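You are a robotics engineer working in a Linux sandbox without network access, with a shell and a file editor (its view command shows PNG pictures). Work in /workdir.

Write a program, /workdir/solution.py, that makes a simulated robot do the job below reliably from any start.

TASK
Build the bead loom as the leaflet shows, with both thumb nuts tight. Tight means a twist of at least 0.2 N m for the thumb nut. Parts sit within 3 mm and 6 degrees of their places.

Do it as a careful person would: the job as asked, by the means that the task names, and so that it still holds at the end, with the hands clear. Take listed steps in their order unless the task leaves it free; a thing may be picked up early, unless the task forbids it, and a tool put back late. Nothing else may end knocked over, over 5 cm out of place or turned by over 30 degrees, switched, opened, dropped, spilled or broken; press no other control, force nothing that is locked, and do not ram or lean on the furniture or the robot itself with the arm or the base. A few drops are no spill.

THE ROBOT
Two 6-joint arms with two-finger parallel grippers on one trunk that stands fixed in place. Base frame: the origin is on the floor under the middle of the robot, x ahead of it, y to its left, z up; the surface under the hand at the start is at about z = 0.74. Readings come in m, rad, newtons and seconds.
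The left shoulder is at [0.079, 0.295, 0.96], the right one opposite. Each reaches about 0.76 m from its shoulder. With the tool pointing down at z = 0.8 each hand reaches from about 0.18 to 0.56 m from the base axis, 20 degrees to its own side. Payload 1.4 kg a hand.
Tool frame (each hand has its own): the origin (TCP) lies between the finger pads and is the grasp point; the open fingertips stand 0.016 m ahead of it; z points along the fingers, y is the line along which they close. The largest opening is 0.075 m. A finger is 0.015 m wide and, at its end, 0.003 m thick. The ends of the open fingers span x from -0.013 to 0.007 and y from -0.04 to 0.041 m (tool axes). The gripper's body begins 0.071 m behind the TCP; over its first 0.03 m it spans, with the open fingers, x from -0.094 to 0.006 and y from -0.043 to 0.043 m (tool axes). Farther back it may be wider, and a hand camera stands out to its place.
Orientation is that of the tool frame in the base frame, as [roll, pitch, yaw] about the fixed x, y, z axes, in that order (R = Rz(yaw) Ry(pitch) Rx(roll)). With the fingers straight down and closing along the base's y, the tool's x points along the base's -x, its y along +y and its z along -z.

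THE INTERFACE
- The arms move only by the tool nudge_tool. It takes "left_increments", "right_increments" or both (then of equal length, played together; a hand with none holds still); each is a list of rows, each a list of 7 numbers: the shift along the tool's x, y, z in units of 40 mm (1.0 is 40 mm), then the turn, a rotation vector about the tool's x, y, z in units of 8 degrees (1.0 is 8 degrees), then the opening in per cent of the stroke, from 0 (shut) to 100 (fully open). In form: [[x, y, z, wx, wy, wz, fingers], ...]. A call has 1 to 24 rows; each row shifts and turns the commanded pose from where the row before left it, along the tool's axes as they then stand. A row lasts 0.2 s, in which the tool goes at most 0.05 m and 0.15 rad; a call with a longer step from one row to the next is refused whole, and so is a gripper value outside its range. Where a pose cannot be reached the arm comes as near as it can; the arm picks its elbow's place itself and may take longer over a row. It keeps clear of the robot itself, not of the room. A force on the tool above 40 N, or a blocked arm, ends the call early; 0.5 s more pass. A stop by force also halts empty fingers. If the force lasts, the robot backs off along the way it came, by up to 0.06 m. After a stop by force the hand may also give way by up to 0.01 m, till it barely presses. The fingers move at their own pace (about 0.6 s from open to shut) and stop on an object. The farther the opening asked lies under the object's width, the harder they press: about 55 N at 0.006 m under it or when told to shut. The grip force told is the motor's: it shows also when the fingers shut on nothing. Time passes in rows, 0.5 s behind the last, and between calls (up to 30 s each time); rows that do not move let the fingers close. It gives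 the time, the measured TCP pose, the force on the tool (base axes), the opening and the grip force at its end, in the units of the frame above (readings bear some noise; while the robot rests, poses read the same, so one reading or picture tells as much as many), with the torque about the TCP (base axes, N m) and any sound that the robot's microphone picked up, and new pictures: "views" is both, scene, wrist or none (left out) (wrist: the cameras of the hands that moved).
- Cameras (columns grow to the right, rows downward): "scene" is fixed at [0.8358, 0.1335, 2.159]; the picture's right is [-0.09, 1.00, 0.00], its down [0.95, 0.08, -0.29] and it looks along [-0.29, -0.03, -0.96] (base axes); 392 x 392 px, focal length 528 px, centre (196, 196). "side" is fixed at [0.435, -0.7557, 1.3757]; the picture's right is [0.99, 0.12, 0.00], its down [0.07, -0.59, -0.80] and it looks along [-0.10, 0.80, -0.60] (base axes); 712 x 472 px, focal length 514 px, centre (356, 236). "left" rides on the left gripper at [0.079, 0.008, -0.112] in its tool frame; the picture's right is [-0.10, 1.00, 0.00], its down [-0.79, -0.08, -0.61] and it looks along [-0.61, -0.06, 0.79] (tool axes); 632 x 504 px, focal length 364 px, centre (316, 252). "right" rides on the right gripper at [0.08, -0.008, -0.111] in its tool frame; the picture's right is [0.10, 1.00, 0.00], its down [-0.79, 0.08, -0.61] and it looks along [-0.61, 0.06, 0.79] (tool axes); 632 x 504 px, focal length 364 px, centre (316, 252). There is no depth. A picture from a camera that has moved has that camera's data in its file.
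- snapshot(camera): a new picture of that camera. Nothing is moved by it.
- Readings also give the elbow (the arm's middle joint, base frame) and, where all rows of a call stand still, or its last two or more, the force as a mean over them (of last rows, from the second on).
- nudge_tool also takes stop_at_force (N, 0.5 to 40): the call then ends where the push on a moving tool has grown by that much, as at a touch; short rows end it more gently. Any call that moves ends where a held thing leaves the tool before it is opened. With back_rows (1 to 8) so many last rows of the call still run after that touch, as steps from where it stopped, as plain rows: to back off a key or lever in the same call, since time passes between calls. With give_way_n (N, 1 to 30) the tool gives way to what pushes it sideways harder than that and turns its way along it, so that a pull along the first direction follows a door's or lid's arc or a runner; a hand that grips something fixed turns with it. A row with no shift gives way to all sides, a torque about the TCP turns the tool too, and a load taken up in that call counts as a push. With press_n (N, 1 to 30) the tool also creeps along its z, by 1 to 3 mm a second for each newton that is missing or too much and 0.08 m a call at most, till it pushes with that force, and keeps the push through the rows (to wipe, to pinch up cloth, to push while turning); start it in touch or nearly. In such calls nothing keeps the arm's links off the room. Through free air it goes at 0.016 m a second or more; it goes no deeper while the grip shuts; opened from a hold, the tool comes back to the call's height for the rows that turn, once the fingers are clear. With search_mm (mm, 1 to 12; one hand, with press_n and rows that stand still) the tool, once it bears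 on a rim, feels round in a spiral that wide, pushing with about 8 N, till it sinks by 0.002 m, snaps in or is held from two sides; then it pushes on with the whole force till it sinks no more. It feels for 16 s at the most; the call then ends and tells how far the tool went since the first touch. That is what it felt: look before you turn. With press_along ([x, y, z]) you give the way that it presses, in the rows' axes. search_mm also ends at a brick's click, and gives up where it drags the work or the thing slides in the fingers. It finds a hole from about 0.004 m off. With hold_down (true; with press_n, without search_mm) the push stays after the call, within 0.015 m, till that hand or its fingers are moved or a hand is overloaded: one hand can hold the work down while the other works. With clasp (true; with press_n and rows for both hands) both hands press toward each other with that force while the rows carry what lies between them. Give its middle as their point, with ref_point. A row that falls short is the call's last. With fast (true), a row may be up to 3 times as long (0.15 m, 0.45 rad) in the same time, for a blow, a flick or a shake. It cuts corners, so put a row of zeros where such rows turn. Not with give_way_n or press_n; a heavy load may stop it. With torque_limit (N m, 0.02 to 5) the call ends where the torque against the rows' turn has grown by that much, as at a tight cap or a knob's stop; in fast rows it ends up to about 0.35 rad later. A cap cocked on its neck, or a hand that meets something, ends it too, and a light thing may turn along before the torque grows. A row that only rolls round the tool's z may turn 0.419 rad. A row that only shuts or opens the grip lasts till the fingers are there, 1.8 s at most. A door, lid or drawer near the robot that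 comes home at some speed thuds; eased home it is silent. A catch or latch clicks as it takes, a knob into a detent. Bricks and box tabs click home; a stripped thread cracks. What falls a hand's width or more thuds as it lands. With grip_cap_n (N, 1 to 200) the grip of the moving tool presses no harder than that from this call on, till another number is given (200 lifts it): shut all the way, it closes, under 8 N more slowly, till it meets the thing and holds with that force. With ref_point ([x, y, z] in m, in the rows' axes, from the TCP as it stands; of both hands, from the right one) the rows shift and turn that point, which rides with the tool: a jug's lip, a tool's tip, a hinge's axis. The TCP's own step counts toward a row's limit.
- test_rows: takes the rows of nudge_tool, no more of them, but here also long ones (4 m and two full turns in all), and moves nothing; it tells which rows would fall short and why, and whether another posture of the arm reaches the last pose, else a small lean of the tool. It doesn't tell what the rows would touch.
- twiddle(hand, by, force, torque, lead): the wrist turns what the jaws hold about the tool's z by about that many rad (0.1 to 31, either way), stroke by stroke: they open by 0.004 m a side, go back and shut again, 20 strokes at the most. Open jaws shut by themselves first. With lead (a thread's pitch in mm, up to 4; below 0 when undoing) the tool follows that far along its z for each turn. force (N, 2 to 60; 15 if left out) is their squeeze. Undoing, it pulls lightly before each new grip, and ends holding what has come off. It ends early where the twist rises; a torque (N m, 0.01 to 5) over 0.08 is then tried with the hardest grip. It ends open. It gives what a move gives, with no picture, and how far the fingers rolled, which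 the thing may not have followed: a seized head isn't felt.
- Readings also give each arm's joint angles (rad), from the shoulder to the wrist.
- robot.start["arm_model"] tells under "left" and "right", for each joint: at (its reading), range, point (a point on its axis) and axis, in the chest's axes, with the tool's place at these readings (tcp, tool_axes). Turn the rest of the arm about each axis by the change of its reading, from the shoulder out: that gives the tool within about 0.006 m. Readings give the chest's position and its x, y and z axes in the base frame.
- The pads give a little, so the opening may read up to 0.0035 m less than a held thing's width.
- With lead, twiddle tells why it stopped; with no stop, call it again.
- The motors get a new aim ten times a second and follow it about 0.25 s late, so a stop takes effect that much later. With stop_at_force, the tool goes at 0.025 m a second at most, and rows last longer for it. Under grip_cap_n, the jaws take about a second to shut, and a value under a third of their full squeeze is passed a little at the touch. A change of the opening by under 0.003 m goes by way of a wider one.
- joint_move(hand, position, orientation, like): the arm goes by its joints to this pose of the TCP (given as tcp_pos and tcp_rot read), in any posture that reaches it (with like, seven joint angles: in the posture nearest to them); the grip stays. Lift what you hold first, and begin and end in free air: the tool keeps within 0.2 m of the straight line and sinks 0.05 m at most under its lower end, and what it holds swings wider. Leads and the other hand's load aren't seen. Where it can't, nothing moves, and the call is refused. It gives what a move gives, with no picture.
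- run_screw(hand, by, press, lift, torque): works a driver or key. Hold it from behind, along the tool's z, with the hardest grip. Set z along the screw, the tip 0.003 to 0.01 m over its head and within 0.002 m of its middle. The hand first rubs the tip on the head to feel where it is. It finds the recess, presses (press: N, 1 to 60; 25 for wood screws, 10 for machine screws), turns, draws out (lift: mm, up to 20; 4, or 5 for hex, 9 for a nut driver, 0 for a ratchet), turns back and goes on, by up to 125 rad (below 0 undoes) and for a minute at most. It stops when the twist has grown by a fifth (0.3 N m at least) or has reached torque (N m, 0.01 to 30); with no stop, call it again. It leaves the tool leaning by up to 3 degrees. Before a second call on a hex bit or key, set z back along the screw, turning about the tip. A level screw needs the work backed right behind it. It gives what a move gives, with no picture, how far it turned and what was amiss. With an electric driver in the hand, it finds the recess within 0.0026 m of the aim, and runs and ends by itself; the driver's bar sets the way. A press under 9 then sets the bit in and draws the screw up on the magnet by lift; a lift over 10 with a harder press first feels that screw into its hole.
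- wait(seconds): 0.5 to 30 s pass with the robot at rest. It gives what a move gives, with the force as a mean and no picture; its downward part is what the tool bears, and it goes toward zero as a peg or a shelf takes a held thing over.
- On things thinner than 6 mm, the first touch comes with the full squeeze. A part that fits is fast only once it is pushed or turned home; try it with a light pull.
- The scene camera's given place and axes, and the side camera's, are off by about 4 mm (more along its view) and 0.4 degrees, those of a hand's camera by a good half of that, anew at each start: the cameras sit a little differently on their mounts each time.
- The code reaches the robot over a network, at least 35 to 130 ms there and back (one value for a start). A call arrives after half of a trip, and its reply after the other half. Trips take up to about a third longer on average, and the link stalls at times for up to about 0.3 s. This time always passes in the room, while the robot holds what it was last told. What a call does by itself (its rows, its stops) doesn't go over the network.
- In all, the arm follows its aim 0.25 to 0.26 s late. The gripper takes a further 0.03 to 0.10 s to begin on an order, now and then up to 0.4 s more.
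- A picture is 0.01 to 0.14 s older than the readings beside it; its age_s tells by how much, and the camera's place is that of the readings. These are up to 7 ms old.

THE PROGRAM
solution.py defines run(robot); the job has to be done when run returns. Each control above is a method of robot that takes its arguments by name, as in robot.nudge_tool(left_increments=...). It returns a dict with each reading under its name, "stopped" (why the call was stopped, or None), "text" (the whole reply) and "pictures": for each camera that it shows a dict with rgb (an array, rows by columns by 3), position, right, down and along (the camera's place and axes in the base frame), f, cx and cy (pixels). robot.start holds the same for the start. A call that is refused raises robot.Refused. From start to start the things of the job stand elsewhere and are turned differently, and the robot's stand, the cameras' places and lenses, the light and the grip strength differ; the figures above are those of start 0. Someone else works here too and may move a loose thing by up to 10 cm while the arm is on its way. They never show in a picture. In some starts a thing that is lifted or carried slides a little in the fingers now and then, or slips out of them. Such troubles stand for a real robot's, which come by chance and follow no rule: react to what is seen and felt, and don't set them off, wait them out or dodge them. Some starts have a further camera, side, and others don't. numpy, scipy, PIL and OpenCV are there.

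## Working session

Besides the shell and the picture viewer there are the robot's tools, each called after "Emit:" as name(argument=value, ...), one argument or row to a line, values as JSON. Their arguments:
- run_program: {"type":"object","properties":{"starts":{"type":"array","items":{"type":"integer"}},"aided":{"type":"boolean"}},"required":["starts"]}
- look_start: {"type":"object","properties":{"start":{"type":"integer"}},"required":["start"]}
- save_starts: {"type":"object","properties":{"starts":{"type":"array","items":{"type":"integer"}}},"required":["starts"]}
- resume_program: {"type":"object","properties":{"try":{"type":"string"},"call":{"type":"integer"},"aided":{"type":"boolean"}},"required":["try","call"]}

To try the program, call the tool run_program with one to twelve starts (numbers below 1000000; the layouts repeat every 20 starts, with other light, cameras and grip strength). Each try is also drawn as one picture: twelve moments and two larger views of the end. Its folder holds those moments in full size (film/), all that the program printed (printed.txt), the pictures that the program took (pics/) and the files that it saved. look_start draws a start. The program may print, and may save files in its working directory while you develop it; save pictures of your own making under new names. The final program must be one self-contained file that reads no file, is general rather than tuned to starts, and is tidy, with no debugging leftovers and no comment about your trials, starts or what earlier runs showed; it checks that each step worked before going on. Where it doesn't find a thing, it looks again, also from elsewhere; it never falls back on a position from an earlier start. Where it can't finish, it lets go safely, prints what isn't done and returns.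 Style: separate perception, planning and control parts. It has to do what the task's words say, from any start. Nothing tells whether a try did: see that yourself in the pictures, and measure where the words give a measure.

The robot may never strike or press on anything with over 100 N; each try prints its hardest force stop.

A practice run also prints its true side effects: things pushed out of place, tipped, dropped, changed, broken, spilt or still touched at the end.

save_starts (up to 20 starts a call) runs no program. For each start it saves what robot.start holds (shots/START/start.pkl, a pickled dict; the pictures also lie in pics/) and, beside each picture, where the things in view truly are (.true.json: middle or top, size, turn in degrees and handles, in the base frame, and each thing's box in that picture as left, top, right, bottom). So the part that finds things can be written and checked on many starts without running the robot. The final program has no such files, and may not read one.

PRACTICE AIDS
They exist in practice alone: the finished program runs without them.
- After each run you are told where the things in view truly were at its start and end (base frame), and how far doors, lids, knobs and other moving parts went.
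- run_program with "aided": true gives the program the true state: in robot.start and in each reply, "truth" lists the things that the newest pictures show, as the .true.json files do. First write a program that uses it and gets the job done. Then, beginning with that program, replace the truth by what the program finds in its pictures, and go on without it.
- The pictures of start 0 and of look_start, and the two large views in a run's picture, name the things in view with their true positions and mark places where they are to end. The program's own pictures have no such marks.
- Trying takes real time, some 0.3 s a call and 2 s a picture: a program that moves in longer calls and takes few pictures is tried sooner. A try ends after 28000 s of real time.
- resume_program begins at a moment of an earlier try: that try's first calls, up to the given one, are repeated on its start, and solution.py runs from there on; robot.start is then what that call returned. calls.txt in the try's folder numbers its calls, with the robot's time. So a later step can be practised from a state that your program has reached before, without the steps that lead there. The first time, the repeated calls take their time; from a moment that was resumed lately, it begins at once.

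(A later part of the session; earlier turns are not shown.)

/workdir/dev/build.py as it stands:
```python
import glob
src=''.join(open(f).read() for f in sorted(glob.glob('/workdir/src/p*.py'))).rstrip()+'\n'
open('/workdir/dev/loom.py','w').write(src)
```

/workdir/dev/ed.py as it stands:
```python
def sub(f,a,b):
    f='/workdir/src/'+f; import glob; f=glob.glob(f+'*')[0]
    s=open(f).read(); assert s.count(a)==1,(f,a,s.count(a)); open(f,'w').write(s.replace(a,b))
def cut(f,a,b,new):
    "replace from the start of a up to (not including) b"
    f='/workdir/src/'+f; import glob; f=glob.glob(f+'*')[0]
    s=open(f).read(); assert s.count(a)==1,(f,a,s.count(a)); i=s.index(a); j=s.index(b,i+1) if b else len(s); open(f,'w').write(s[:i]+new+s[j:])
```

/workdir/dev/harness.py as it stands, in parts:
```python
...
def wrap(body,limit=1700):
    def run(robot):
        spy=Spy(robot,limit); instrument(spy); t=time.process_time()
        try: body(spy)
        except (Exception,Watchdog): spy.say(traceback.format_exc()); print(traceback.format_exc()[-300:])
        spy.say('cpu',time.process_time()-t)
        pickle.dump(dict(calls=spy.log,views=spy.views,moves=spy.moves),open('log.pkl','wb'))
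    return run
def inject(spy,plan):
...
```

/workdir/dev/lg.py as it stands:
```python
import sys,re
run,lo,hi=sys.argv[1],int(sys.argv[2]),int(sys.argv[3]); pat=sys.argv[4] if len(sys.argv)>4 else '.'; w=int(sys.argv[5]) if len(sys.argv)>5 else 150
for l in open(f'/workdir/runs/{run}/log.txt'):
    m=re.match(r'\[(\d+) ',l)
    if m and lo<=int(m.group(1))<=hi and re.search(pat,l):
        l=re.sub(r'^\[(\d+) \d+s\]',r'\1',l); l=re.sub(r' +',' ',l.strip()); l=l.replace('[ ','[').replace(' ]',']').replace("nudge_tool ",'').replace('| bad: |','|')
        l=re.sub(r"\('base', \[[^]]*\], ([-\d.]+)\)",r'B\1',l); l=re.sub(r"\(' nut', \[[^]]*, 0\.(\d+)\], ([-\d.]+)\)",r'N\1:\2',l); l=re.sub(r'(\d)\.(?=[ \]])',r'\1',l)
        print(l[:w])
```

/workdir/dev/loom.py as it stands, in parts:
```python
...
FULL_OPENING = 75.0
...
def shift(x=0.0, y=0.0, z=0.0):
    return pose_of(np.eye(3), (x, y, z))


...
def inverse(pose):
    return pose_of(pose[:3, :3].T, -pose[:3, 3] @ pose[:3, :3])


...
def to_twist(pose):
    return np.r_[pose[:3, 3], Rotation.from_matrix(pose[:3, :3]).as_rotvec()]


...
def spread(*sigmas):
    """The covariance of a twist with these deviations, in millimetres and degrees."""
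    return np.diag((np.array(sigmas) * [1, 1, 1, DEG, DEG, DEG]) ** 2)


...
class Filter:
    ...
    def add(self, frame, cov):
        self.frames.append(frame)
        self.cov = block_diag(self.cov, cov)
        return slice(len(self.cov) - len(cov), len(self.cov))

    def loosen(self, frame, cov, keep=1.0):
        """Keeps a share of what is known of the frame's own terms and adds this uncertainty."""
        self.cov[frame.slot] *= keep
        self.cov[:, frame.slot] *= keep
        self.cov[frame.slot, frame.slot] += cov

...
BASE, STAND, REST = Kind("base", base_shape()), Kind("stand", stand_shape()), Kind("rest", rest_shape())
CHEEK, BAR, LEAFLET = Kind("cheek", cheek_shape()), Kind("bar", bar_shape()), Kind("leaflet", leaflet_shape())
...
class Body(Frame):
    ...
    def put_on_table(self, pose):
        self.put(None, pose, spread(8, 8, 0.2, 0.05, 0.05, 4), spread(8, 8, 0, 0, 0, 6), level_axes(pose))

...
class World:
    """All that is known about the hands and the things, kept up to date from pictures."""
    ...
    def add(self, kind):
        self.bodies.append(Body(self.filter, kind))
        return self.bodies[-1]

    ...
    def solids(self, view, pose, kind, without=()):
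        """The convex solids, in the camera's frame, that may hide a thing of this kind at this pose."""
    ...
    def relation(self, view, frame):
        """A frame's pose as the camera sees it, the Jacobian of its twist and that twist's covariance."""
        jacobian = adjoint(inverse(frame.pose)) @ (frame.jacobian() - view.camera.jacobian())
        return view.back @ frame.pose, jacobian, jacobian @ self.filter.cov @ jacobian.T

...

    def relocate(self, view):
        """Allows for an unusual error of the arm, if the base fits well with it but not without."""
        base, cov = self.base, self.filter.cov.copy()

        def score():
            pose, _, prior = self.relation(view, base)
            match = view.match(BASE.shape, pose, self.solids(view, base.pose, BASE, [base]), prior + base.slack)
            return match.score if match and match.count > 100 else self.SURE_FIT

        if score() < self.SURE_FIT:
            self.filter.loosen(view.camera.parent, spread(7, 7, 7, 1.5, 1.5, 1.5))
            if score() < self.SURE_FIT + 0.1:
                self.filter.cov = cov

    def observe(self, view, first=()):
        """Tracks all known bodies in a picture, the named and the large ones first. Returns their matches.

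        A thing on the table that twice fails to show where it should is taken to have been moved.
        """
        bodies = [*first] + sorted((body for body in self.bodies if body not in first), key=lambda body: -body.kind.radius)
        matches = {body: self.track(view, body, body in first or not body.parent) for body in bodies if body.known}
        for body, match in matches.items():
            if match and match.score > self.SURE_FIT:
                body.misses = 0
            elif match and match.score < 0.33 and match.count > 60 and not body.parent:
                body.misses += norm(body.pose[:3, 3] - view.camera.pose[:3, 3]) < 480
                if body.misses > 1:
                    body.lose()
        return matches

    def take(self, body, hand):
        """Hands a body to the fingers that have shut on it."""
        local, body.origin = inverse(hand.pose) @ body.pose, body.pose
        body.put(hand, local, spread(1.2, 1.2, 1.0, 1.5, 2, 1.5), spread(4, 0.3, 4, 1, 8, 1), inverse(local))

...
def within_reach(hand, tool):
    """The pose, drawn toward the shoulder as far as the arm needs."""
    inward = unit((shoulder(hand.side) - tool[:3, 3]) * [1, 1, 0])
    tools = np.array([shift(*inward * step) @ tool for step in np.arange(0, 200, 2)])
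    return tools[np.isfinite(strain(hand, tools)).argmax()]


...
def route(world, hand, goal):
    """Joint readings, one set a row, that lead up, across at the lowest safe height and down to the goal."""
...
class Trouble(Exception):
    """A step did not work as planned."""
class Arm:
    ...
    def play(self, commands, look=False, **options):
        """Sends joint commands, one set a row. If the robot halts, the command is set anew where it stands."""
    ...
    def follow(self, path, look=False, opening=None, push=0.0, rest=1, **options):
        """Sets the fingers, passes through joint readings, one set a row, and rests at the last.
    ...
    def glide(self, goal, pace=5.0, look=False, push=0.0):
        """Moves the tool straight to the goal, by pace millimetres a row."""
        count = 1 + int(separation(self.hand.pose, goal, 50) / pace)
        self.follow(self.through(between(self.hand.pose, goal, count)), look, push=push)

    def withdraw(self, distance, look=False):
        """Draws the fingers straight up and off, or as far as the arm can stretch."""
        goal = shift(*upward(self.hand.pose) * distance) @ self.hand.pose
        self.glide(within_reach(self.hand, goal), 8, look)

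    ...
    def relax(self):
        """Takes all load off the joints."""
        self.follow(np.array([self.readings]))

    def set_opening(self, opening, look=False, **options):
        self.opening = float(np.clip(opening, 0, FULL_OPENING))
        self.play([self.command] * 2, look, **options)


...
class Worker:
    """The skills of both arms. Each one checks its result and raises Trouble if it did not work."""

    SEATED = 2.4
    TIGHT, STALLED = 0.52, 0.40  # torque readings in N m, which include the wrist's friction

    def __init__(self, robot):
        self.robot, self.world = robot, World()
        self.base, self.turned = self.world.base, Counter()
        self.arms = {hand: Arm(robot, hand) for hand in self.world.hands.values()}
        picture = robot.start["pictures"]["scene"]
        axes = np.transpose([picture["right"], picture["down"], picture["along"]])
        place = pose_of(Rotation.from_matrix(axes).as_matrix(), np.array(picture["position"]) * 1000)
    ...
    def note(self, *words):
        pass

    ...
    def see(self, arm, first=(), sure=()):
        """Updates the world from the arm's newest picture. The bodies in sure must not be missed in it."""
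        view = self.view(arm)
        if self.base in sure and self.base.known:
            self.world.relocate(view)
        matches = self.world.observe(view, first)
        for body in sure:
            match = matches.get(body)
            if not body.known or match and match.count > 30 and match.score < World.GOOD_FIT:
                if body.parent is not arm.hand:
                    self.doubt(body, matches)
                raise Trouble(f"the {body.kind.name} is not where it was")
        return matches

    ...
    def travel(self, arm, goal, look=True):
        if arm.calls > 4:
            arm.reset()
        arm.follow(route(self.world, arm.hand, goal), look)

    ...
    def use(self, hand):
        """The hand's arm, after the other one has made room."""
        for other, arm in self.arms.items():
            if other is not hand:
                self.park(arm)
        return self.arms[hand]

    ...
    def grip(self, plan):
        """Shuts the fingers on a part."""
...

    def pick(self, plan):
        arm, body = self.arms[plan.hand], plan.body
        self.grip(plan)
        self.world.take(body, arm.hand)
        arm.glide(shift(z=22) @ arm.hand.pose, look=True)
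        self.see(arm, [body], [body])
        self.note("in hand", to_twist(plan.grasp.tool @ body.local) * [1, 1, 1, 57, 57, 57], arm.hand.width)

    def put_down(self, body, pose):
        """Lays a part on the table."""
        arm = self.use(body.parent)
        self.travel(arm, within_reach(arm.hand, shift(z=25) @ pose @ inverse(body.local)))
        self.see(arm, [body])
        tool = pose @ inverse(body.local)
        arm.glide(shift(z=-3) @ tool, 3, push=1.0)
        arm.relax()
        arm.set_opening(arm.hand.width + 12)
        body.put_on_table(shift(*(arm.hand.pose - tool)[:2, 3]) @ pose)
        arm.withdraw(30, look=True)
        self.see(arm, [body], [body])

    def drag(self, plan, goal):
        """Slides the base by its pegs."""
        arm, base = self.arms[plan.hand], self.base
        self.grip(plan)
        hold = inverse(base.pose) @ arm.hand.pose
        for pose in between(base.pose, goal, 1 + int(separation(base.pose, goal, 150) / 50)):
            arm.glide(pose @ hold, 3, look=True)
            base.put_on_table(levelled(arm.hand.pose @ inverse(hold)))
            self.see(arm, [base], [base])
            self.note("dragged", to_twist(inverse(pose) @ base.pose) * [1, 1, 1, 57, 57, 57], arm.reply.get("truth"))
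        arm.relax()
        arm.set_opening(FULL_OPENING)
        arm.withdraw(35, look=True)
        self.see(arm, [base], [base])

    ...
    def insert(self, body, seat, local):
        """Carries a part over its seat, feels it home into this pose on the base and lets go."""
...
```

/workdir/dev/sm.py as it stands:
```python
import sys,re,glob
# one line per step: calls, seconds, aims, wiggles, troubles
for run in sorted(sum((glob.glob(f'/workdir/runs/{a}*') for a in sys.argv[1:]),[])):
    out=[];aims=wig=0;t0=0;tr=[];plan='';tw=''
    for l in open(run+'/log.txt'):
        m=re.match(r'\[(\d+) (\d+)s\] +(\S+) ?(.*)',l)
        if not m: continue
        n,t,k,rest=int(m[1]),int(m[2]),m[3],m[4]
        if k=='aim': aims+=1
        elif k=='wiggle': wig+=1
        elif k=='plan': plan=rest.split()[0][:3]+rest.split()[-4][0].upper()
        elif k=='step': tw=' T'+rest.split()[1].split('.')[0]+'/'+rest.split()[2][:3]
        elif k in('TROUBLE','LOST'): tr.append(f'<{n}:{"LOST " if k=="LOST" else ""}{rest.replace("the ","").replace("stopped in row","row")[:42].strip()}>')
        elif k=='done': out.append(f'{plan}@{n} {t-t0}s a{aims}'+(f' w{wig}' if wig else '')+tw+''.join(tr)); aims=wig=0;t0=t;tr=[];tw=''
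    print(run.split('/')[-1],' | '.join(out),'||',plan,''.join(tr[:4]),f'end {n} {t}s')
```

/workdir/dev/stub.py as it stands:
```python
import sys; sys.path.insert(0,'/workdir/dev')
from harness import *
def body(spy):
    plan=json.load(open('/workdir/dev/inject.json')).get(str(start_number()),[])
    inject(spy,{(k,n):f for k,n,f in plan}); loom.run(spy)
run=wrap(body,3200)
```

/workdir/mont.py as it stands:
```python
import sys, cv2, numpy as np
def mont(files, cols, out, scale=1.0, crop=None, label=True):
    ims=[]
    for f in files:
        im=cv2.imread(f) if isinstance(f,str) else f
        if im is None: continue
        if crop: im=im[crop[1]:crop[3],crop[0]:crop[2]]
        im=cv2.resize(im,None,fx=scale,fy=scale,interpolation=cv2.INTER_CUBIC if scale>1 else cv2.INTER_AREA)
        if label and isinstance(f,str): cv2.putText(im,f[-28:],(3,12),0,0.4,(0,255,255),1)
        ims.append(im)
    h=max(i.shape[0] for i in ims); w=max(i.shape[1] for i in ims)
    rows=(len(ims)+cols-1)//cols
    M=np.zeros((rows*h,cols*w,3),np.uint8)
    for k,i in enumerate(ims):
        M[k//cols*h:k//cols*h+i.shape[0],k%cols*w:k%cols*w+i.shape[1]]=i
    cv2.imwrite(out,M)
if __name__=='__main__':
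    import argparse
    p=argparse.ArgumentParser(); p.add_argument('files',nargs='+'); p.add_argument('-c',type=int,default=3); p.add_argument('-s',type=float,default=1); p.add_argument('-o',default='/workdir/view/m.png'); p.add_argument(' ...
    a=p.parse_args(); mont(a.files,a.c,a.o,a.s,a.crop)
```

```bash
cd /workdir/dev && cat > e61.py <<'E'
from ed import *
cut('p4','    def relocate(self, view):','    def observe(self',
'''    def base_fit(self, view):
        """How well the base fits near where it is expected. One that is mostly out of sight passes."""
        base = self.base
        pose, _, prior = self.relation(view, base)
        match = view.match(BASE.shape, pose, self.solids(view, base.pose, BASE, [base]), prior + base.slack)
        return match.score if match and match.count > 100 else self.SURE_FIT

    def relocate(self, view):
        """Allows for an unusual error of the arm, if the base fits well with it but not without."""
        cov = self.filter.cov.copy()
        if self.base_fit(view) < self.SURE_FIT:
            self.filter.loosen(view.camera.parent, spread(7, 7, 7, 1.5, 1.5, 1.5))
            if self.base_fit(view) < self.SURE_FIT + 0.1:
                self.filter.cov = cov

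''')
sub('p8','''        if self.base in sure and self.base.known:
            self.world.relocate(view)
''','''        if self.base in sure and self.base.known and self.world.base_fit(view) < World.SURE_FIT:
            self.note("second look")
            arm.pause(look=True)
            view = self.view(arm)
            self.world.relocate(view)
''')
sub('p8','arm.follow(route(self.world, arm.hand, goal), look)','arm.follow(route(self.world, arm.hand, goal), look, rest=3)')
cut('p7','    def set_opening(self',None,'''    def pause(self, look=False, **options):
        self.play([self.command] * 2, look, **options)

    def set_opening(self, opening, **options):
        self.opening = float(np.clip(opening, 0, FULL_OPENING))
        self.pause(**options)


''')
cut('p8','    def pick(self, plan):','    def drag(self',
'''    def pick(self, plan):
        """Lifts a part. A low one that has slid toward the fingertips is set back before it can fall."""
        arm, body = self.arms[plan.hand], plan.body
        self.grip(plan)
        self.world.take(body, arm.hand)
        arm.glide(shift(z=22) @ arm.hand.pose, look=True)
        self.see(arm, [body], [body])
        self.note("in hand", to_twist(plan.grasp.tool @ body.local) * [1, 1, 1, 57, 57, 57], arm.hand.width)
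        if body.kind is not CHEEK and (arm.hand.pose @ inverse(plan.grasp.tool) - body.pose)[2, 3] > self.SLIDE:
            self.lower(body, body.origin)
            raise Trouble(f"the {body.kind.name} slid in the fingers")

    def put_down(self, body, pose):
        """Lays a part on the table."""
        arm = self.use(body.parent)
        self.travel(arm, within_reach(arm.hand, shift(z=25) @ pose @ inverse(body.local)))
        self.see(arm, [body])
        self.lower(body, pose)

    def lower(self, body, pose):
        """Sets a part down in a pose close under it and lets go."""
        arm, tool = self.arms[body.parent], pose @ inverse(body.local)
        arm.glide(shift(z=-3) @ tool, 3, push=1.0)
        arm.relax()
        arm.set_opening(arm.hand.width + 12)
        body.put_on_table(shift(*(arm.hand.pose - tool)[:2, 3]) @ pose)
        arm.withdraw(30, look=True)
        self.see(arm, [body], [body])

''')
sub('p8','    SEATED = 2.4\n','    SEATED, SLIDE = 2.4, 5.5\n')
E
python e61.py && cd .. && grep -n "set_opening" src/*.py | grep look; tail -c 200 src/p7*.py | cat -A | tail -5; python dev/build.py; cat > solution.py <<'E'
import sys; sys.path.insert(0,'/workdir/dev')
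from harness import *
def body(spy):
    pick=Worker.pick; seen=set()
    def pick2(self,plan):
        Worker.SLIDE=5.5 if plan.body.kind in seen else -50; seen.add(plan.body.kind); pick(self,plan)
    Worker.pick=pick2
    loom.run(spy)
run=wrap(body,3200)
E
```

```text
    def set_opening(self, opening, **options):$
        self.opening = float(np.clip(opening, 0, FULL_OPENING))$
        self.pause(**options)$
$
$
```

Emit:
run_program(
  starts=[140,141],
  aided=true,
)

```text
start 140: the program ran to its end; ended at 1362 s after 616 calls; force stops 0; side effects: none; picture: runs/034_start140/film.png
truly, at the start (base frame, m): loom base middle [0.484, 0.113, 0.766], turned -87.0 degrees; loom cheek middle [0.34, 0.316, 0.785], turned -28.0 degrees; loom cheek middle [0.318, 0.274, 0.785], turned -28.0 degrees; warp roller middle [0.477, 0.393, 0.76], turned -68.0 degrees; spring reed middle [0.496, 0.348, 0.76], turned -67.0 degrees; clamp bar middle [0.398, 0.493, 0.745], turned -55.0 degrees; teal thread spool middle [0.328, -0.241, 0.758], turned -130.0 degrees; loom cheek middle [0.388, -0.114, 0.785], turned -26.0 degrees; loom cheek middle [0.367, -0.157, 0.785], turned -26.0 degrees; warp roller middle [0.54, -0.146, 0.76], turned -113.0 degrees; spring reed middle [0.521, -0.191, 0.76], turned -113.0 degrees; clamp bar middle [0.444, -0.33, 0.745], turned 99.0 degrees; red thread spool middle [0.515, 0.507, 0.758], turned 176.0 degrees; thumb nut middle [0.593, 0.283, 0.747], turned -158.0 degrees; thumb nut middle [0.351, 0.13, 0.747], turned -156.0 degrees; cheek stand middle [0.337, 0.291, 0.748], turned -28.0 degrees
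truly, at the end (base frame, m): loom base middle [0.484, 0.113, 0.766], turned -88.0 degrees; loom cheek middle [0.443, -0.004, 0.787], turned -88.0 degrees; loom cheek middle [0.434, 0.227, 0.787], turned 92.0 degrees; warp roller middle [0.477, 0.259, 0.792], turned -88.0 degrees; spring reed middle [0.478, 0.223, 0.819], turned -88.0 degrees; clamp bar middle [0.48, 0.196, 0.775], turned -88.0 degrees; teal thread spool middle [0.482, 0.137, 0.776], turned -98.0 degrees; loom cheek middle [0.524, 0.231, 0.787], turned 92.0 degrees; loom cheek middle [0.533, -0.001, 0.787], turned -88.0 degrees; warp roller middle [0.488, -0.032, 0.792], turned -88.0 degrees; spring reed middle [0.487, 0.004, 0.819], turned -88.0 degrees; clamp bar middle [0.487, 0.031, 0.775], turned 93.0 degrees; red thread spool middle [0.484, 0.089, 0.776], turned 89.0 degrees; thumb nut middle [0.48, 0.195, 0.787], turned 134.0 degrees; thumb nut middle [0.487, 0.031, 0.787], turned 171.0 degrees; cheek stand middle [0.337, 0.291, 0.748], turned -28.0 degrees
Setback: the bar slid in the fingers.
Setback: the nut slid in the fingers.
Setback: the roller slid in the fingers.
Setback: the reed slid in the fingers.
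Setback: the teal spool slid in the fingers.
Setback: the red spool slid in the fingers.
The loom is built and both nuts are tight.

start 141: the program ran to its end; ended at 1204 s after 551 calls; force stops 0; side effects: none; picture: runs/034_start141/film.png
truly, at the start (base frame, m): loom base middle [0.455, 0.099, 0.766], turned -93.0 degrees; loom cheek middle [0.352, 0.404, 0.785], turned -21.0 degrees; loom cheek middle [0.334, 0.359, 0.785], turned -21.0 degrees; warp roller middle [0.507, 0.401, 0.76], turned -114.0 degrees; spring reed middle [0.488, 0.356, 0.76], turned -114.0 degrees; clamp bar middle [0.412, 0.504, 0.745], turned 83.0 degrees; teal thread spool middle [0.599, 0.04, 0.758], turned -59.0 degrees; loom cheek middle [0.334, -0.142, 0.785], turned -15.0 degrees; loom cheek middle [0.322, -0.188, 0.785], turned -15.0 degrees; warp roller middle [0.503, -0.144, 0.76], turned -93.0 degrees; spring reed middle [0.5, -0.192, 0.76], turned -93.0 degrees; clamp bar middle [0.349, -0.313, 0.745], turned 175.0 degrees; red thread spool middle [0.591, 0.254, 0.758], turned -4.0 degrees; thumb nut middle [0.62, 0.171, 0.747], turned 67.0 degrees; thumb nut middle [0.549, -0.325, 0.747], turned 90.0 degrees; cheek stand middle [0.351, 0.378, 0.748], turned -21.0 degrees
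truly, at the end (base frame, m): loom base middle [0.454, 0.099, 0.766], turned -94.0 degrees; loom cheek middle [0.49, -0.02, 0.787], turned -94.0 degrees; loom cheek middle [0.401, -0.013, 0.787], turned -95.0 degrees; warp roller middle [0.464, 0.245, 0.792], turned -95.0 degrees; spring reed middle [0.462, 0.209, 0.819], turned -94.0 degrees; clamp bar middle [0.46, 0.181, 0.775], turned 86.0 degrees; teal thread spool middle [0.456, 0.123, 0.776], turned -49.0 degrees; loom cheek middle [0.508, 0.212, 0.787], turned 85.0 degrees; loom cheek middle [0.418, 0.218, 0.787], turned 85.0 degrees; warp roller middle [0.443, -0.046, 0.792], turned -94.0 degrees; spring reed middle [0.446, -0.01, 0.819], turned -95.0 degrees; clamp bar middle [0.447, 0.017, 0.775], turned -95.0 degrees; red thread spool middle [0.452, 0.076, 0.776], turned -68.0 degrees; thumb nut middle [0.461, 0.181, 0.787], turned -21.0 degrees; thumb nut middle [0.448, 0.018, 0.787], turned 98.0 degrees; cheek stand middle [0.352, 0.378, 0.748], turned -21.0 degrees
Setback: the bar slid in the fingers.
Setback: the nut slid in the fingers.
Setback: the roller has moved.
Setback: the reed slid in the fingers.
Setback: the teal spool slid in the fingers.
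Setback: the red spool slid in the fingers.
The loom is built and both nuts are tight.
```

```bash
cd /workdir && python dev/sm.py 034 | cut -c1-900; grep -c "second look" runs/034_*/log.txt; cp dev/stub.py solution.py; python -c "
import json; d=json.load(open('dev/inject.json')); print({k:d[k] for k in ['207','208','209','210','222','223']})"
```

```text
034_start140 cheL@98 282s a3 w1 | cheL@120 45s a5 | cheR@141 41s a2 | cheL@163 44s a4 | barL@198 66s a3 w2<176:bar slid in fingers> | barR@219 44s a3 w1 | nutL@331 261s a9 T60/0.0<233:nut slid in fingers> | nutL@423 225s a5 T51/0.1 | rolL@459 61s a5<436:roller slid in fingers> | rolR@483 49s a5 w1 | reeL@520 64s a5<498:reed slid in fingers> | reeR@539 37s a3 | teaL@578 74s a5<556:teal spool slid in fingers> | redL@615 64s a4<591:red spool slid in fingers> || redL  end 616 1362s
034_start141 cheL@43 123s a3 w1 | cheL@63 38s a4 | cheL@82 39s a3 w1 | cheL@105 51s a3 w3 | barL@142 71s a5 w2<118:bar slid in fingers> | barR@164 51s a2 w2 | nutL@284 271s a8 T62/0.0<182:nut slid in fingers> | nutR@378 239s a4 T57/0.1 | rolL@401 42s a2<381:roller has moved> | rolR@421 39s a3 | reeL@455 60s a3<435:reed slid in fingers> | reeR@474 37s a3 | teaL@513 72s a6<490:teal spool slid in fingers> | redL@550 65s a5<525:red spool slid in fingers> || redL  end 551 1204s
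runs/034_start140/log.txt:0
runs/034_start141/log.txt:0
{'207': [['cheek', 2, 0.58], ['cheek', 6, 0.33], ['nut', 1, 0.75], ['roller', 2, 0.35]], '208': [['cheek', 2, 0.37], ['cheek', 6, 0.29], ['nut', 2, 0.37], ['reed', 2, 0.38]], '209': [['cheek', 1, 0.7], ['cheek', 5, 0.54], ['nut', 2, 0.56], ['roller', 2, 0.51]], '210': [['cheek', 1, 0.31], ['cheek', 5, 0.44], ['nut', 1, 0.47], ['roller', 1, 0.37]], '222': [['cheek', 1, 0.73], ['cheek', 5, 0.41], ['nut', 1, 0.38], ['roller', 1, 0.53]], '223': [['cheek', 1, 0.39], ['cheek', 5, 0.61], ['bar', 2, 0.59], ['reed', 1, 0.32]]}
```

Emit:
run_program(
  starts=[208,222,209,210],
  aided=true,
)

```text
start 208: the program ran to its end; ended at 1456 s after 283 calls; force stops 0; side effects: none; picture: runs/035_start208/film.png
truly, at the start (base frame, m): loom base middle [0.522, 0.033, 0.766], turned -89.0 degrees; loom cheek middle [0.422, 0.355, 0.785], turned -10.0 degrees; loom cheek middle [0.414, 0.308, 0.785], turned -10.0 degrees; warp roller middle [0.602, 0.322, 0.76], turned -122.0 degrees; spring reed middle [0.577, 0.281, 0.76], turned -122.0 degrees; clamp bar middle [0.342, 0.223, 0.745], turned -168.0 degrees; teal thread spool middle [0.542, -0.39, 0.758], turned 79.0 degrees; loom cheek middle [0.401, -0.215, 0.785], turned 25.0 degrees; loom cheek middle [0.421, -0.258, 0.785], turned 25.0 degrees; warp roller middle [0.605, -0.227, 0.76], turned -103.0 degrees; spring reed middle [0.594, -0.274, 0.76], turned -103.0 degrees; clamp bar middle [0.389, -0.342, 0.745], turned 95.0 degrees; red thread spool middle [0.539, 0.416, 0.758], turned 125.0 degrees; thumb nut middle [0.415, 0.207, 0.747], turned 99.0 degrees; thumb nut middle [0.395, 0.124, 0.747], turned -121.0 degrees; cheek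 stand middle [0.427, 0.33, 0.748], turned -10.0 degrees
truly, at the end (base frame, m): loom base middle [0.522, 0.033, 0.766], turned -89.0 degrees; loom cheek middle [0.517, 0.352, 0.789], turned 16.0 degrees; loom cheek middle [0.569, -0.083, 0.787], turned -90.0 degrees; warp roller middle [0.603, 0.323, 0.76], turned -122.0 degrees; spring reed middle [0.577, 0.281, 0.76], turned -122.0 degrees; clamp bar middle [0.342, 0.223, 0.745], turned -168.0 degrees; teal thread spool middle [0.542, -0.39, 0.758], turned 79.0 degrees; loom cheek middle [0.566, 0.149, 0.787], turned 91.0 degrees; loom cheek middle [0.476, 0.149, 0.787], turned 91.0 degrees; warp roller middle [0.605, -0.227, 0.76], turned -103.0 degrees; spring reed middle [0.594, -0.274, 0.76], turned -103.0 degrees; clamp bar middle [0.389, -0.342, 0.745], turned 95.0 degrees; red thread spool middle [0.539, 0.416, 0.758], turned 125.0 degrees; thumb nut middle [0.415, 0.207, 0.747], turned 99.0 degrees; thumb nut middle [0.395, 0.124, 0.747], turned -121.0 degrees; cheek stand middle [0.427, 0.33, 0.748], turned -10.0 degrees
Setback: the part left the hand.
Setback: the cheek is nowhere to be seen.
Setback: the cheek is nowhere to be seen.
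Setback: the cheek is nowhere to be seen.
Setback: the cheek is nowhere to be seen.
Setback: the cheek is nowhere to be seen.
Setback: the cheek is nowhere to be seen.
Setback: the cheek is nowhere to be seen.
Setback: the cheek is nowhere to be seen.
Setback: the cheek is nowhere to be seen.
Setback: the cheek is nowhere to be seen.
Setback: the cheek is nowhere to be seen.
Setback: the cheek is nowhere to be seen.
Not done: cheek, bar, bar, nut, nut, roller, roller, reed, reed, teal spool, red spool

start 222: the program ran to its end; ended at 1945 s after 840 calls; force stops 0; side effects: none; picture: runs/035_start222/film.png
truly, at the start (base frame, m): loom base middle [0.56, -0.043, 0.766], turned 5.0 degrees; loom cheek middle [0.485, 0.21, 0.785], turned -28.0 degrees; loom cheek middle [0.462, 0.168, 0.785], turned -28.0 degrees; warp roller middle [0.535, 0.343, 0.76], turned -113.0 degrees; spring reed middle [0.516, 0.298, 0.76], turned -113.0 degrees; clamp bar middle [0.37, 0.298, 0.745], turned 8.0 degrees; teal thread spool middle [0.363, -0.225, 0.758], turned 133.0 degrees; loom cheek middle [0.466, -0.208, 0.785], turned 0.0 degrees; loom cheek middle [0.466, -0.256, 0.785], turned 0.0 degrees; warp roller middle [0.647, -0.214, 0.76], turned -77.0 degrees; spring reed middle [0.657, -0.261, 0.76], turned -77.0 degrees; clamp bar middle [0.542, -0.292, 0.745], turned 1.0 degrees; red thread spool middle [0.639, 0.169, 0.758], turned 124.0 degrees; thumb nut middle [0.426, 0.339, 0.747], turned 163.0 degrees; thumb nut middle [0.469, -0.158, 0.747], turned 91.0 degrees; cheek stand middle [0.481, 0.184, 0.748], turned -28.0 degrees
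truly, at the end (base frame, m): loom base middle [0.499, -0.021, 0.766], turned 38.0 degrees; loom cheek middle [0.38, -0.058, 0.787], turned -142.0 degrees; loom cheek middle [0.562, 0.086, 0.787], turned 38.0 degrees; warp roller middle [0.613, 0.07, 0.792], turned -142.0 degrees; spring reed middle [0.585, 0.047, 0.819], turned -142.0 degrees; clamp bar middle [0.564, 0.029, 0.775], turned 38.0 degrees; teal thread spool middle [0.517, -0.006, 0.776], turned 156.0 degrees; loom cheek middle [0.618, 0.015, 0.787], turned 38.0 degrees; loom cheek middle [0.436, -0.128, 0.787], turned -142.0 degrees; warp roller middle [0.384, -0.111, 0.792], turned -142.0 degrees; spring reed middle [0.412, -0.088, 0.819], turned -142.0 degrees; clamp bar middle [0.435, -0.072, 0.775], turned 38.0 degrees; red thread spool middle [0.479, -0.036, 0.776], turned 132.0 degrees; thumb nut middle [0.563, 0.03, 0.787], turned 7.0 degrees; thumb nut middle [0.435, -0.072, 0.787], turned -14.0 degrees; roller rest middle [0.527, 0.323, 0.751], turned -113.0 degrees
Setback: the part left the hand.
Setback: the part left the hand.
Setback: the part left the hand.
Setback: stopped in row 6 (left hand): the held thing left the tool; the commanded pose is now the measured one.
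Setback: stopped in row 16 (left hand): the held thing left the tool; the commanded pose is now the measured one.
Setback: the part left the hand.
Setback: stopped in row 11 (right hand): the held thing left the tool; the commanded pose is now the measured one.
The loom is built and both nuts are tight.

start 209: the program ran to its end; ended at 1470 s after 605 calls; force stops 0; side effects: none; picture: runs/035_start209/film.png
truly, at the start (base frame, m): loom base middle [0.458, -0.063, 0.766], turned -94.0 degrees; loom cheek middle [0.409, 0.272, 0.785], turned -11.0 degrees; loom cheek middle [0.399, 0.225, 0.785], turned -11.0 degrees; warp roller middle [0.54, 0.256, 0.76], turned -96.0 degrees; spring reed middle [0.536, 0.208, 0.76], turned -96.0 degrees; clamp bar middle [0.315, 0.049, 0.745], turned 179.0 degrees; teal thread spool middle [0.459, -0.561, 0.758], turned -148.0 degrees; loom cheek middle [0.387, -0.336, 0.785], turned -6.0 degrees; loom cheek middle [0.382, -0.383, 0.785], turned -6.0 degrees; warp roller middle [0.574, -0.295, 0.76], turned -78.0 degrees; spring reed middle [0.584, -0.343, 0.76], turned -78.0 degrees; clamp bar middle [0.521, -0.437, 0.745], turned 137.0 degrees; red thread spool middle [0.354, 0.351, 0.758], turned -178.0 degrees; thumb nut middle [0.311, 0.24, 0.747], turned -19.0 degrees; thumb nut middle [0.382, -0.45, 0.747], turned -82.0 degrees; cheek stand middle [0.393, -0.36, 0.748], turned -6.0 degrees
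truly, at the end (base frame, m): loom base middle [0.457, -0.063, 0.766], turned -95.0 degrees; loom cheek middle [0.422, 0.056, 0.787], turned 85.0 degrees; loom cheek middle [0.511, 0.049, 0.787], turned 85.0 degrees; warp roller middle [0.468, 0.083, 0.792], turned -95.0 degrees; spring reed middle [0.465, 0.047, 0.819], turned -95.0 degrees; clamp bar middle [0.464, 0.018, 0.775], turned -96.0 degrees; teal thread spool middle [0.458, -0.039, 0.776], turned -93.0 degrees; loom cheek middle [0.492, -0.183, 0.787], turned -95.0 degrees; loom cheek middle [0.402, -0.175, 0.787], turned -95.0 degrees; warp roller middle [0.443, -0.208, 0.792], turned -95.0 degrees; spring reed middle [0.446, -0.173, 0.819], turned -95.0 degrees; clamp bar middle [0.45, -0.146, 0.775], turned 85.0 degrees; red thread spool middle [0.454, -0.087, 0.776], turned 162.0 degrees; thumb nut middle [0.464, 0.019, 0.787], turned -46.0 degrees; thumb nut middle [0.45, -0.145, 0.787], turned -77.0 degrees; cheek stand middle [0.393, -0.36, 0.748], turned -6.0 degrees
Setback: the part left the hand.
Setback: the part left the hand.
Setback: the nut is not where it was.
Setback: the part left the hand.
Setback: the part left the hand.
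The loom is built and both nuts are tight.

start 210: the program ran to its end; ended at 1354 s after 580 calls; force stops 0; side effects: none; picture: runs/035_start210/film.png
truly, at the start (base frame, m): loom base middle [0.48, 0.03, 0.766], turned -90.0 degrees; loom cheek middle [0.332, 0.312, 0.785], turned 2.0 degrees; loom cheek middle [0.334, 0.264, 0.785], turned 2.0 degrees; warp roller middle [0.561, 0.296, 0.76], turned -96.0 degrees; spring reed middle [0.556, 0.248, 0.76], turned -96.0 degrees; clamp bar middle [0.558, 0.402, 0.745], turned 71.0 degrees; teal thread spool middle [0.589, -0.35, 0.758], turned 103.0 degrees; loom cheek middle [0.405, -0.211, 0.785], turned 2.0 degrees; loom cheek middle [0.407, -0.259, 0.785], turned 2.0 degrees; warp roller middle [0.566, -0.216, 0.76], turned -89.0 degrees; spring reed middle [0.567, -0.265, 0.76], turned -89.0 degrees; clamp bar middle [0.302, -0.372, 0.745], turned -25.0 degrees; red thread spool middle [0.464, 0.361, 0.758], turned 81.0 degrees; thumb nut middle [0.587, 0.05, 0.747], turned -110.0 degrees; thumb nut middle [0.327, 0.2, 0.747], turned -123.0 degrees; cheek stand middle [0.342, 0.288, 0.748], turned 2.0 degrees
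truly, at the end (base frame, m): loom base middle [0.478, 0.03, 0.766], turned -90.0 degrees; loom cheek middle [0.434, 0.147, 0.787], turned 90.0 degrees; loom cheek middle [0.523, 0.147, 0.787], turned 90.0 degrees; warp roller middle [0.478, 0.176, 0.792], turned -90.0 degrees; spring reed middle [0.477, 0.141, 0.819], turned -90.0 degrees; clamp bar middle [0.479, 0.112, 0.775], turned 90.0 degrees; teal thread spool middle [0.478, 0.054, 0.776], turned 148.0 degrees; loom cheek middle [0.523, -0.086, 0.787], turned -90.0 degrees; loom cheek middle [0.433, -0.086, 0.787], turned -90.0 degrees; warp roller middle [0.477, -0.116, 0.792], turned -90.0 degrees; spring reed middle [0.478, -0.08, 0.819], turned -90.0 degrees; clamp bar middle [0.477, -0.052, 0.775], turned -90.0 degrees; red thread spool middle [0.478, 0.007, 0.776], turned 21.0 degrees; thumb nut middle [0.478, -0.052, 0.787], turned 134.0 degrees; thumb nut middle [0.478, 0.112, 0.787], turned 105.0 degrees; cheek stand middle [0.342, 0.288, 0.748], turned 2.0 degrees
Setback: the part left the hand.
Setback: the part left the hand.
Setback: the part left the hand.
Setback: the part left the hand.
The loom is built and both nuts are tight.
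```

```bash
cd /workdir && python dev/lg.py 035_start208 0 300 "INJECT|LOST|weep|SWEEP|swept|plan" 200 | head -50; ls runs/035_start208/pics | head -100 | tail -40 | tr '\n' ' '
```

```text
21 plan cheek left 1.57 8 30
50 plan cheek left 1.43 8 30
64 INJECT cheek [438.8 333.8 889]
64 LOST cheek [438.8 333.8 889]
65 sweep cheek 0.48 [530.8 360.3 759.2]
65 swept 16.1s False [([0.517, 0.352, 0.789], 16.0, 90), ([0.414, 0.308, 0.785], -10.0, 0), ([0.566, 0.149, 0.787], 91.0, 0)]
66 sweep cheek 0.50 [488.1 341.5 753]
66 swept 12.8s False [([0.517, 0.352, 0.789], 16.0, 90), ([0.414, 0.308, 0.785], -10.0, 0), ([0.566, 0.149, 0.787], 91.0, 0)]
68 sweep cheek 0.47 [285 263.7 761.2]
68 swept 14.0s False [([0.517, 0.352, 0.789], 16.0, 90), ([0.414, 0.308, 0.785], -10.0, 0), ([0.566, 0.149, 0.787], 91.0, 0)]
70 sweep cheek 0.49 [269.7 39.4 753.1]
70 swept 9.2s False [([0.517, 0.352, 0.789], 16.0, 90), ([0.414, 0.308, 0.785], -10.0, 0), ([0.566, 0.149, 0.787], 91.0, 0)]
71 sweep cheek 0.44 [297.5 232.3 753]
71 swept 7.6s False [([0.517, 0.352, 0.789], 16.0, 90), ([0.414, 0.308, 0.785], -10.0, 0), ([0.566, 0.149, 0.787], 91.0, 0)]
72 sweep cheek 0.57 [525.2 356.2 753]
75 SWEEP cheek 0.38 [508.9 349.6 788.4] [-0 0.1 1] [0.9 0.4 0] False 3
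75 swept 14.4s False [([0.517, 0.352, 0.789], 16.0, 90), ([0.414, 0.308, 0.785], -10.0, 0), ([0.566, 0.149, 0.787], 91.0, 0)]
77 sweep cheek 0.38 [558.6 350.1 749.2]
77 swept 5.6s False [([0.517, 0.352, 0.789], 16.0, 90), ([0.414, 0.308, 0.785], -10.0, 0), ([0.566, 0.149, 0.787], 91.0, 0)]
78 sweep cheek 0.42 [408 402.2 765.8]
78 swept 6.3s False [([0.517, 0.352, 0.789], 16.0, 90), ([0.414, 0.308, 0.785], -10.0, 0), ([0.566, 0.149, 0.787], 91.0, 0)]
79 sweep cheek 0.29 [562.5 330.9 756.2]
79 swept 5.7s False [([0.517, 0.352, 0.789], 16.0, 90), ([0.414, 0.308, 0.785], -10.0, 0), ([0.566, 0.149, 0.787], 91.0, 0)]
82 sweep cheek 0.35 [518 -148.4 753]
82 swept 5.7s False [([0.517, 0.352, 0.789], 16.0, 90), ([0.414, 0.308, 0.785], -10.0, 0), ([0.566, 0.149, 0.787], 91.0, 0)]
83 sweep cheek 0.31 [481.8 -129.3 753.2]
83 swept 9.0s False [([0.517, 0.352, 0.789], 16.0, 90), ([0.414, 0.308, 0.785], -10.0, 0), ([0.566, 0.149, 0.787], 91.0, 0)]
85 sweep cheek 0.57 [251.5 118.6 753.1]
92 SWEEP cheek 0.20 [258.2 150.4 746.2] [0.1 1 0] [1 -0.1 -0] True 3
92 swept 11.5s False [([0.517, 0.352, 0.789], 16.0, 90), ([0.414, 0.308, 0.785], -10.0, 0), ([0.566, 0.149, 0.787], 91.0, 0)]
95 sweep cheek 0.18 [298.4 9.1 745.9]
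95 swept 4.6s False [([0.517, 0.352, 0.789], 16.0, 90), ([0.414, 0.308, 0.785], -10.0, 0), ([0.566, 0.149, 0.787], 91.0, 0)]
96 sweep cheek 0.27 [490.8 -154.6 761.2]
96 swept 7.7s False [([0.517, 0.352, 0.789], 16.0, 90), ([0.414, 0.308, 0.785], -10.0, 0), ([0.566, 0.149, 0.787], 91.0, 0)]
97 sweep cheek 0.31 [415.7 -147.2 766.1]
97 swept 4.4s False [([0.517, 0.352, 0.789], 16.0, 90), ([0.414, 0.308, 0.785], -10.0, 0), ([0.566, 0.149, 0.787], 91.0, 0)]
99 sweep cheek 0.32 [481.6 -138.8 761.3]
99 swept 7.3s False [([0.517, 0.352, 0.789], 16.0, 90), ([0.414, 0.308, 0.785], -10.0, 0), ([0.566, 0.149, 0.787], 91.0, 0)]
100 sweep cheek 0.30 [255.4 -86.5 753]
100 swept 7.0s False [([0.517, 0.352, 0.789], 16.0, 90), ([0.414, 0.308, 0.785], -10.0, 0), ([0.566, 0.149, 0.787], 91.0, 0)]
101 sweep cheek 0.38 [298.8 -284.9 753]
101 swept 4.7s False [([0.517, 0.352, 0.789], 16.0, 90), ([0.414, 0.308, 0.785], -10.0, 0), ([0.566, 0.149, 0.787], 91.0, 0)]
102 sweep cheek 0.25 [585.9 -239 786]
102 swept 7.0s False [([0.517, 0.352, 0.789], 16.0, 90), ([0.414, 0.308, 0.785], -10.0, 0), ([0.566, 0.149, 0.787], 91.0, 0)]
103 sweep cheek 0.43 [250.3 -452.9 753]
103 swept 4.9s False [([0.517, 0.352, 0.789], 16.0, 90), ([0.414, 0.308, 0.785], -10.0, 0), ([0.566, 0.149, 0.787], 91.0, 0)]
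105 sweep cheek 0.28 [499.2 -251.4 801.9]
105 swept 5.3s False [([0.517, 0.352, 0.789], 16.0, 90), ([0.414, 0.308, 0.785], -10.0, 0), ([0.566, 0.149, 0.787], 91.0, 0)]
106 sweep cheek 0.42 [184.1 -658 753]
106 swept 2.3s False [([0.517, 0.352, 0.789], 16.0, 90), ([0.414, 0.308, 0.785], -10.0, 0), ([0.566, 0.149, 0.787], 91.0, 0)]
057_left.json 057_left.png 058_left.json 058_left.png 059_left.json 059_left.png 061_left.json 061_left.png 062_left.json 062_left.png 063_left.json 063_left.png 065_left.json 065_left.png 068_left.json 068_left.png 072_left.json 072_left.png 075_left.json 075_left.png 076_left.json 076_left.png 077_left.json 077_left.png 081_left.json 081_left.png 087_left.json 087_left.png 088_left.json 088_left.png 092_left.json 092_left.png 095_left.json 095_left.png 096_left.json 096_left.png 098_left.json 098_left.png 099_left.json 099_left.png 
```

```bash
cd /workdir && cat dev/m.py; python dev/m.py 2 1 - 035_start208:65,66,72,75
```

```text
import sys,cv2,glob; sys.path.insert(0,'/workdir')
from mont import mont
# usage: m.py cols scale x0,y0,x1,y1 run:call ...
cols=int(sys.argv[1]); s=float(sys.argv[2]); box=[int(v) for v in sys.argv[3].split(',')] if ',' in sys.argv[3] else None
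ims=[]
for a in sys.argv[4:]:
    run,calls=a.split(':')
    for c in calls.split(','):
        f=glob.glob(f'/workdir/runs/{run}/ov/{int(c):03d}.jpg') if c.isdigit() else sorted(glob.glob(f'/workdir/runs/{run}/{c}*'))[-1:]
        im=cv2.imread(f[0])
        if box: im=im[box[1]:box[3],box[0]:box[2]]
        im=cv2.resize(im,None,fx=s,fy=s,interpolation=cv2.INTER_AREA if s<1 else cv2.INTER_CUBIC); cv2.putText(im,run+':'+c,(4,14),0,0.5,(255,0,255),1); ims.append(im)
mont(ims,cols,'/workdir/view/m.png')
```

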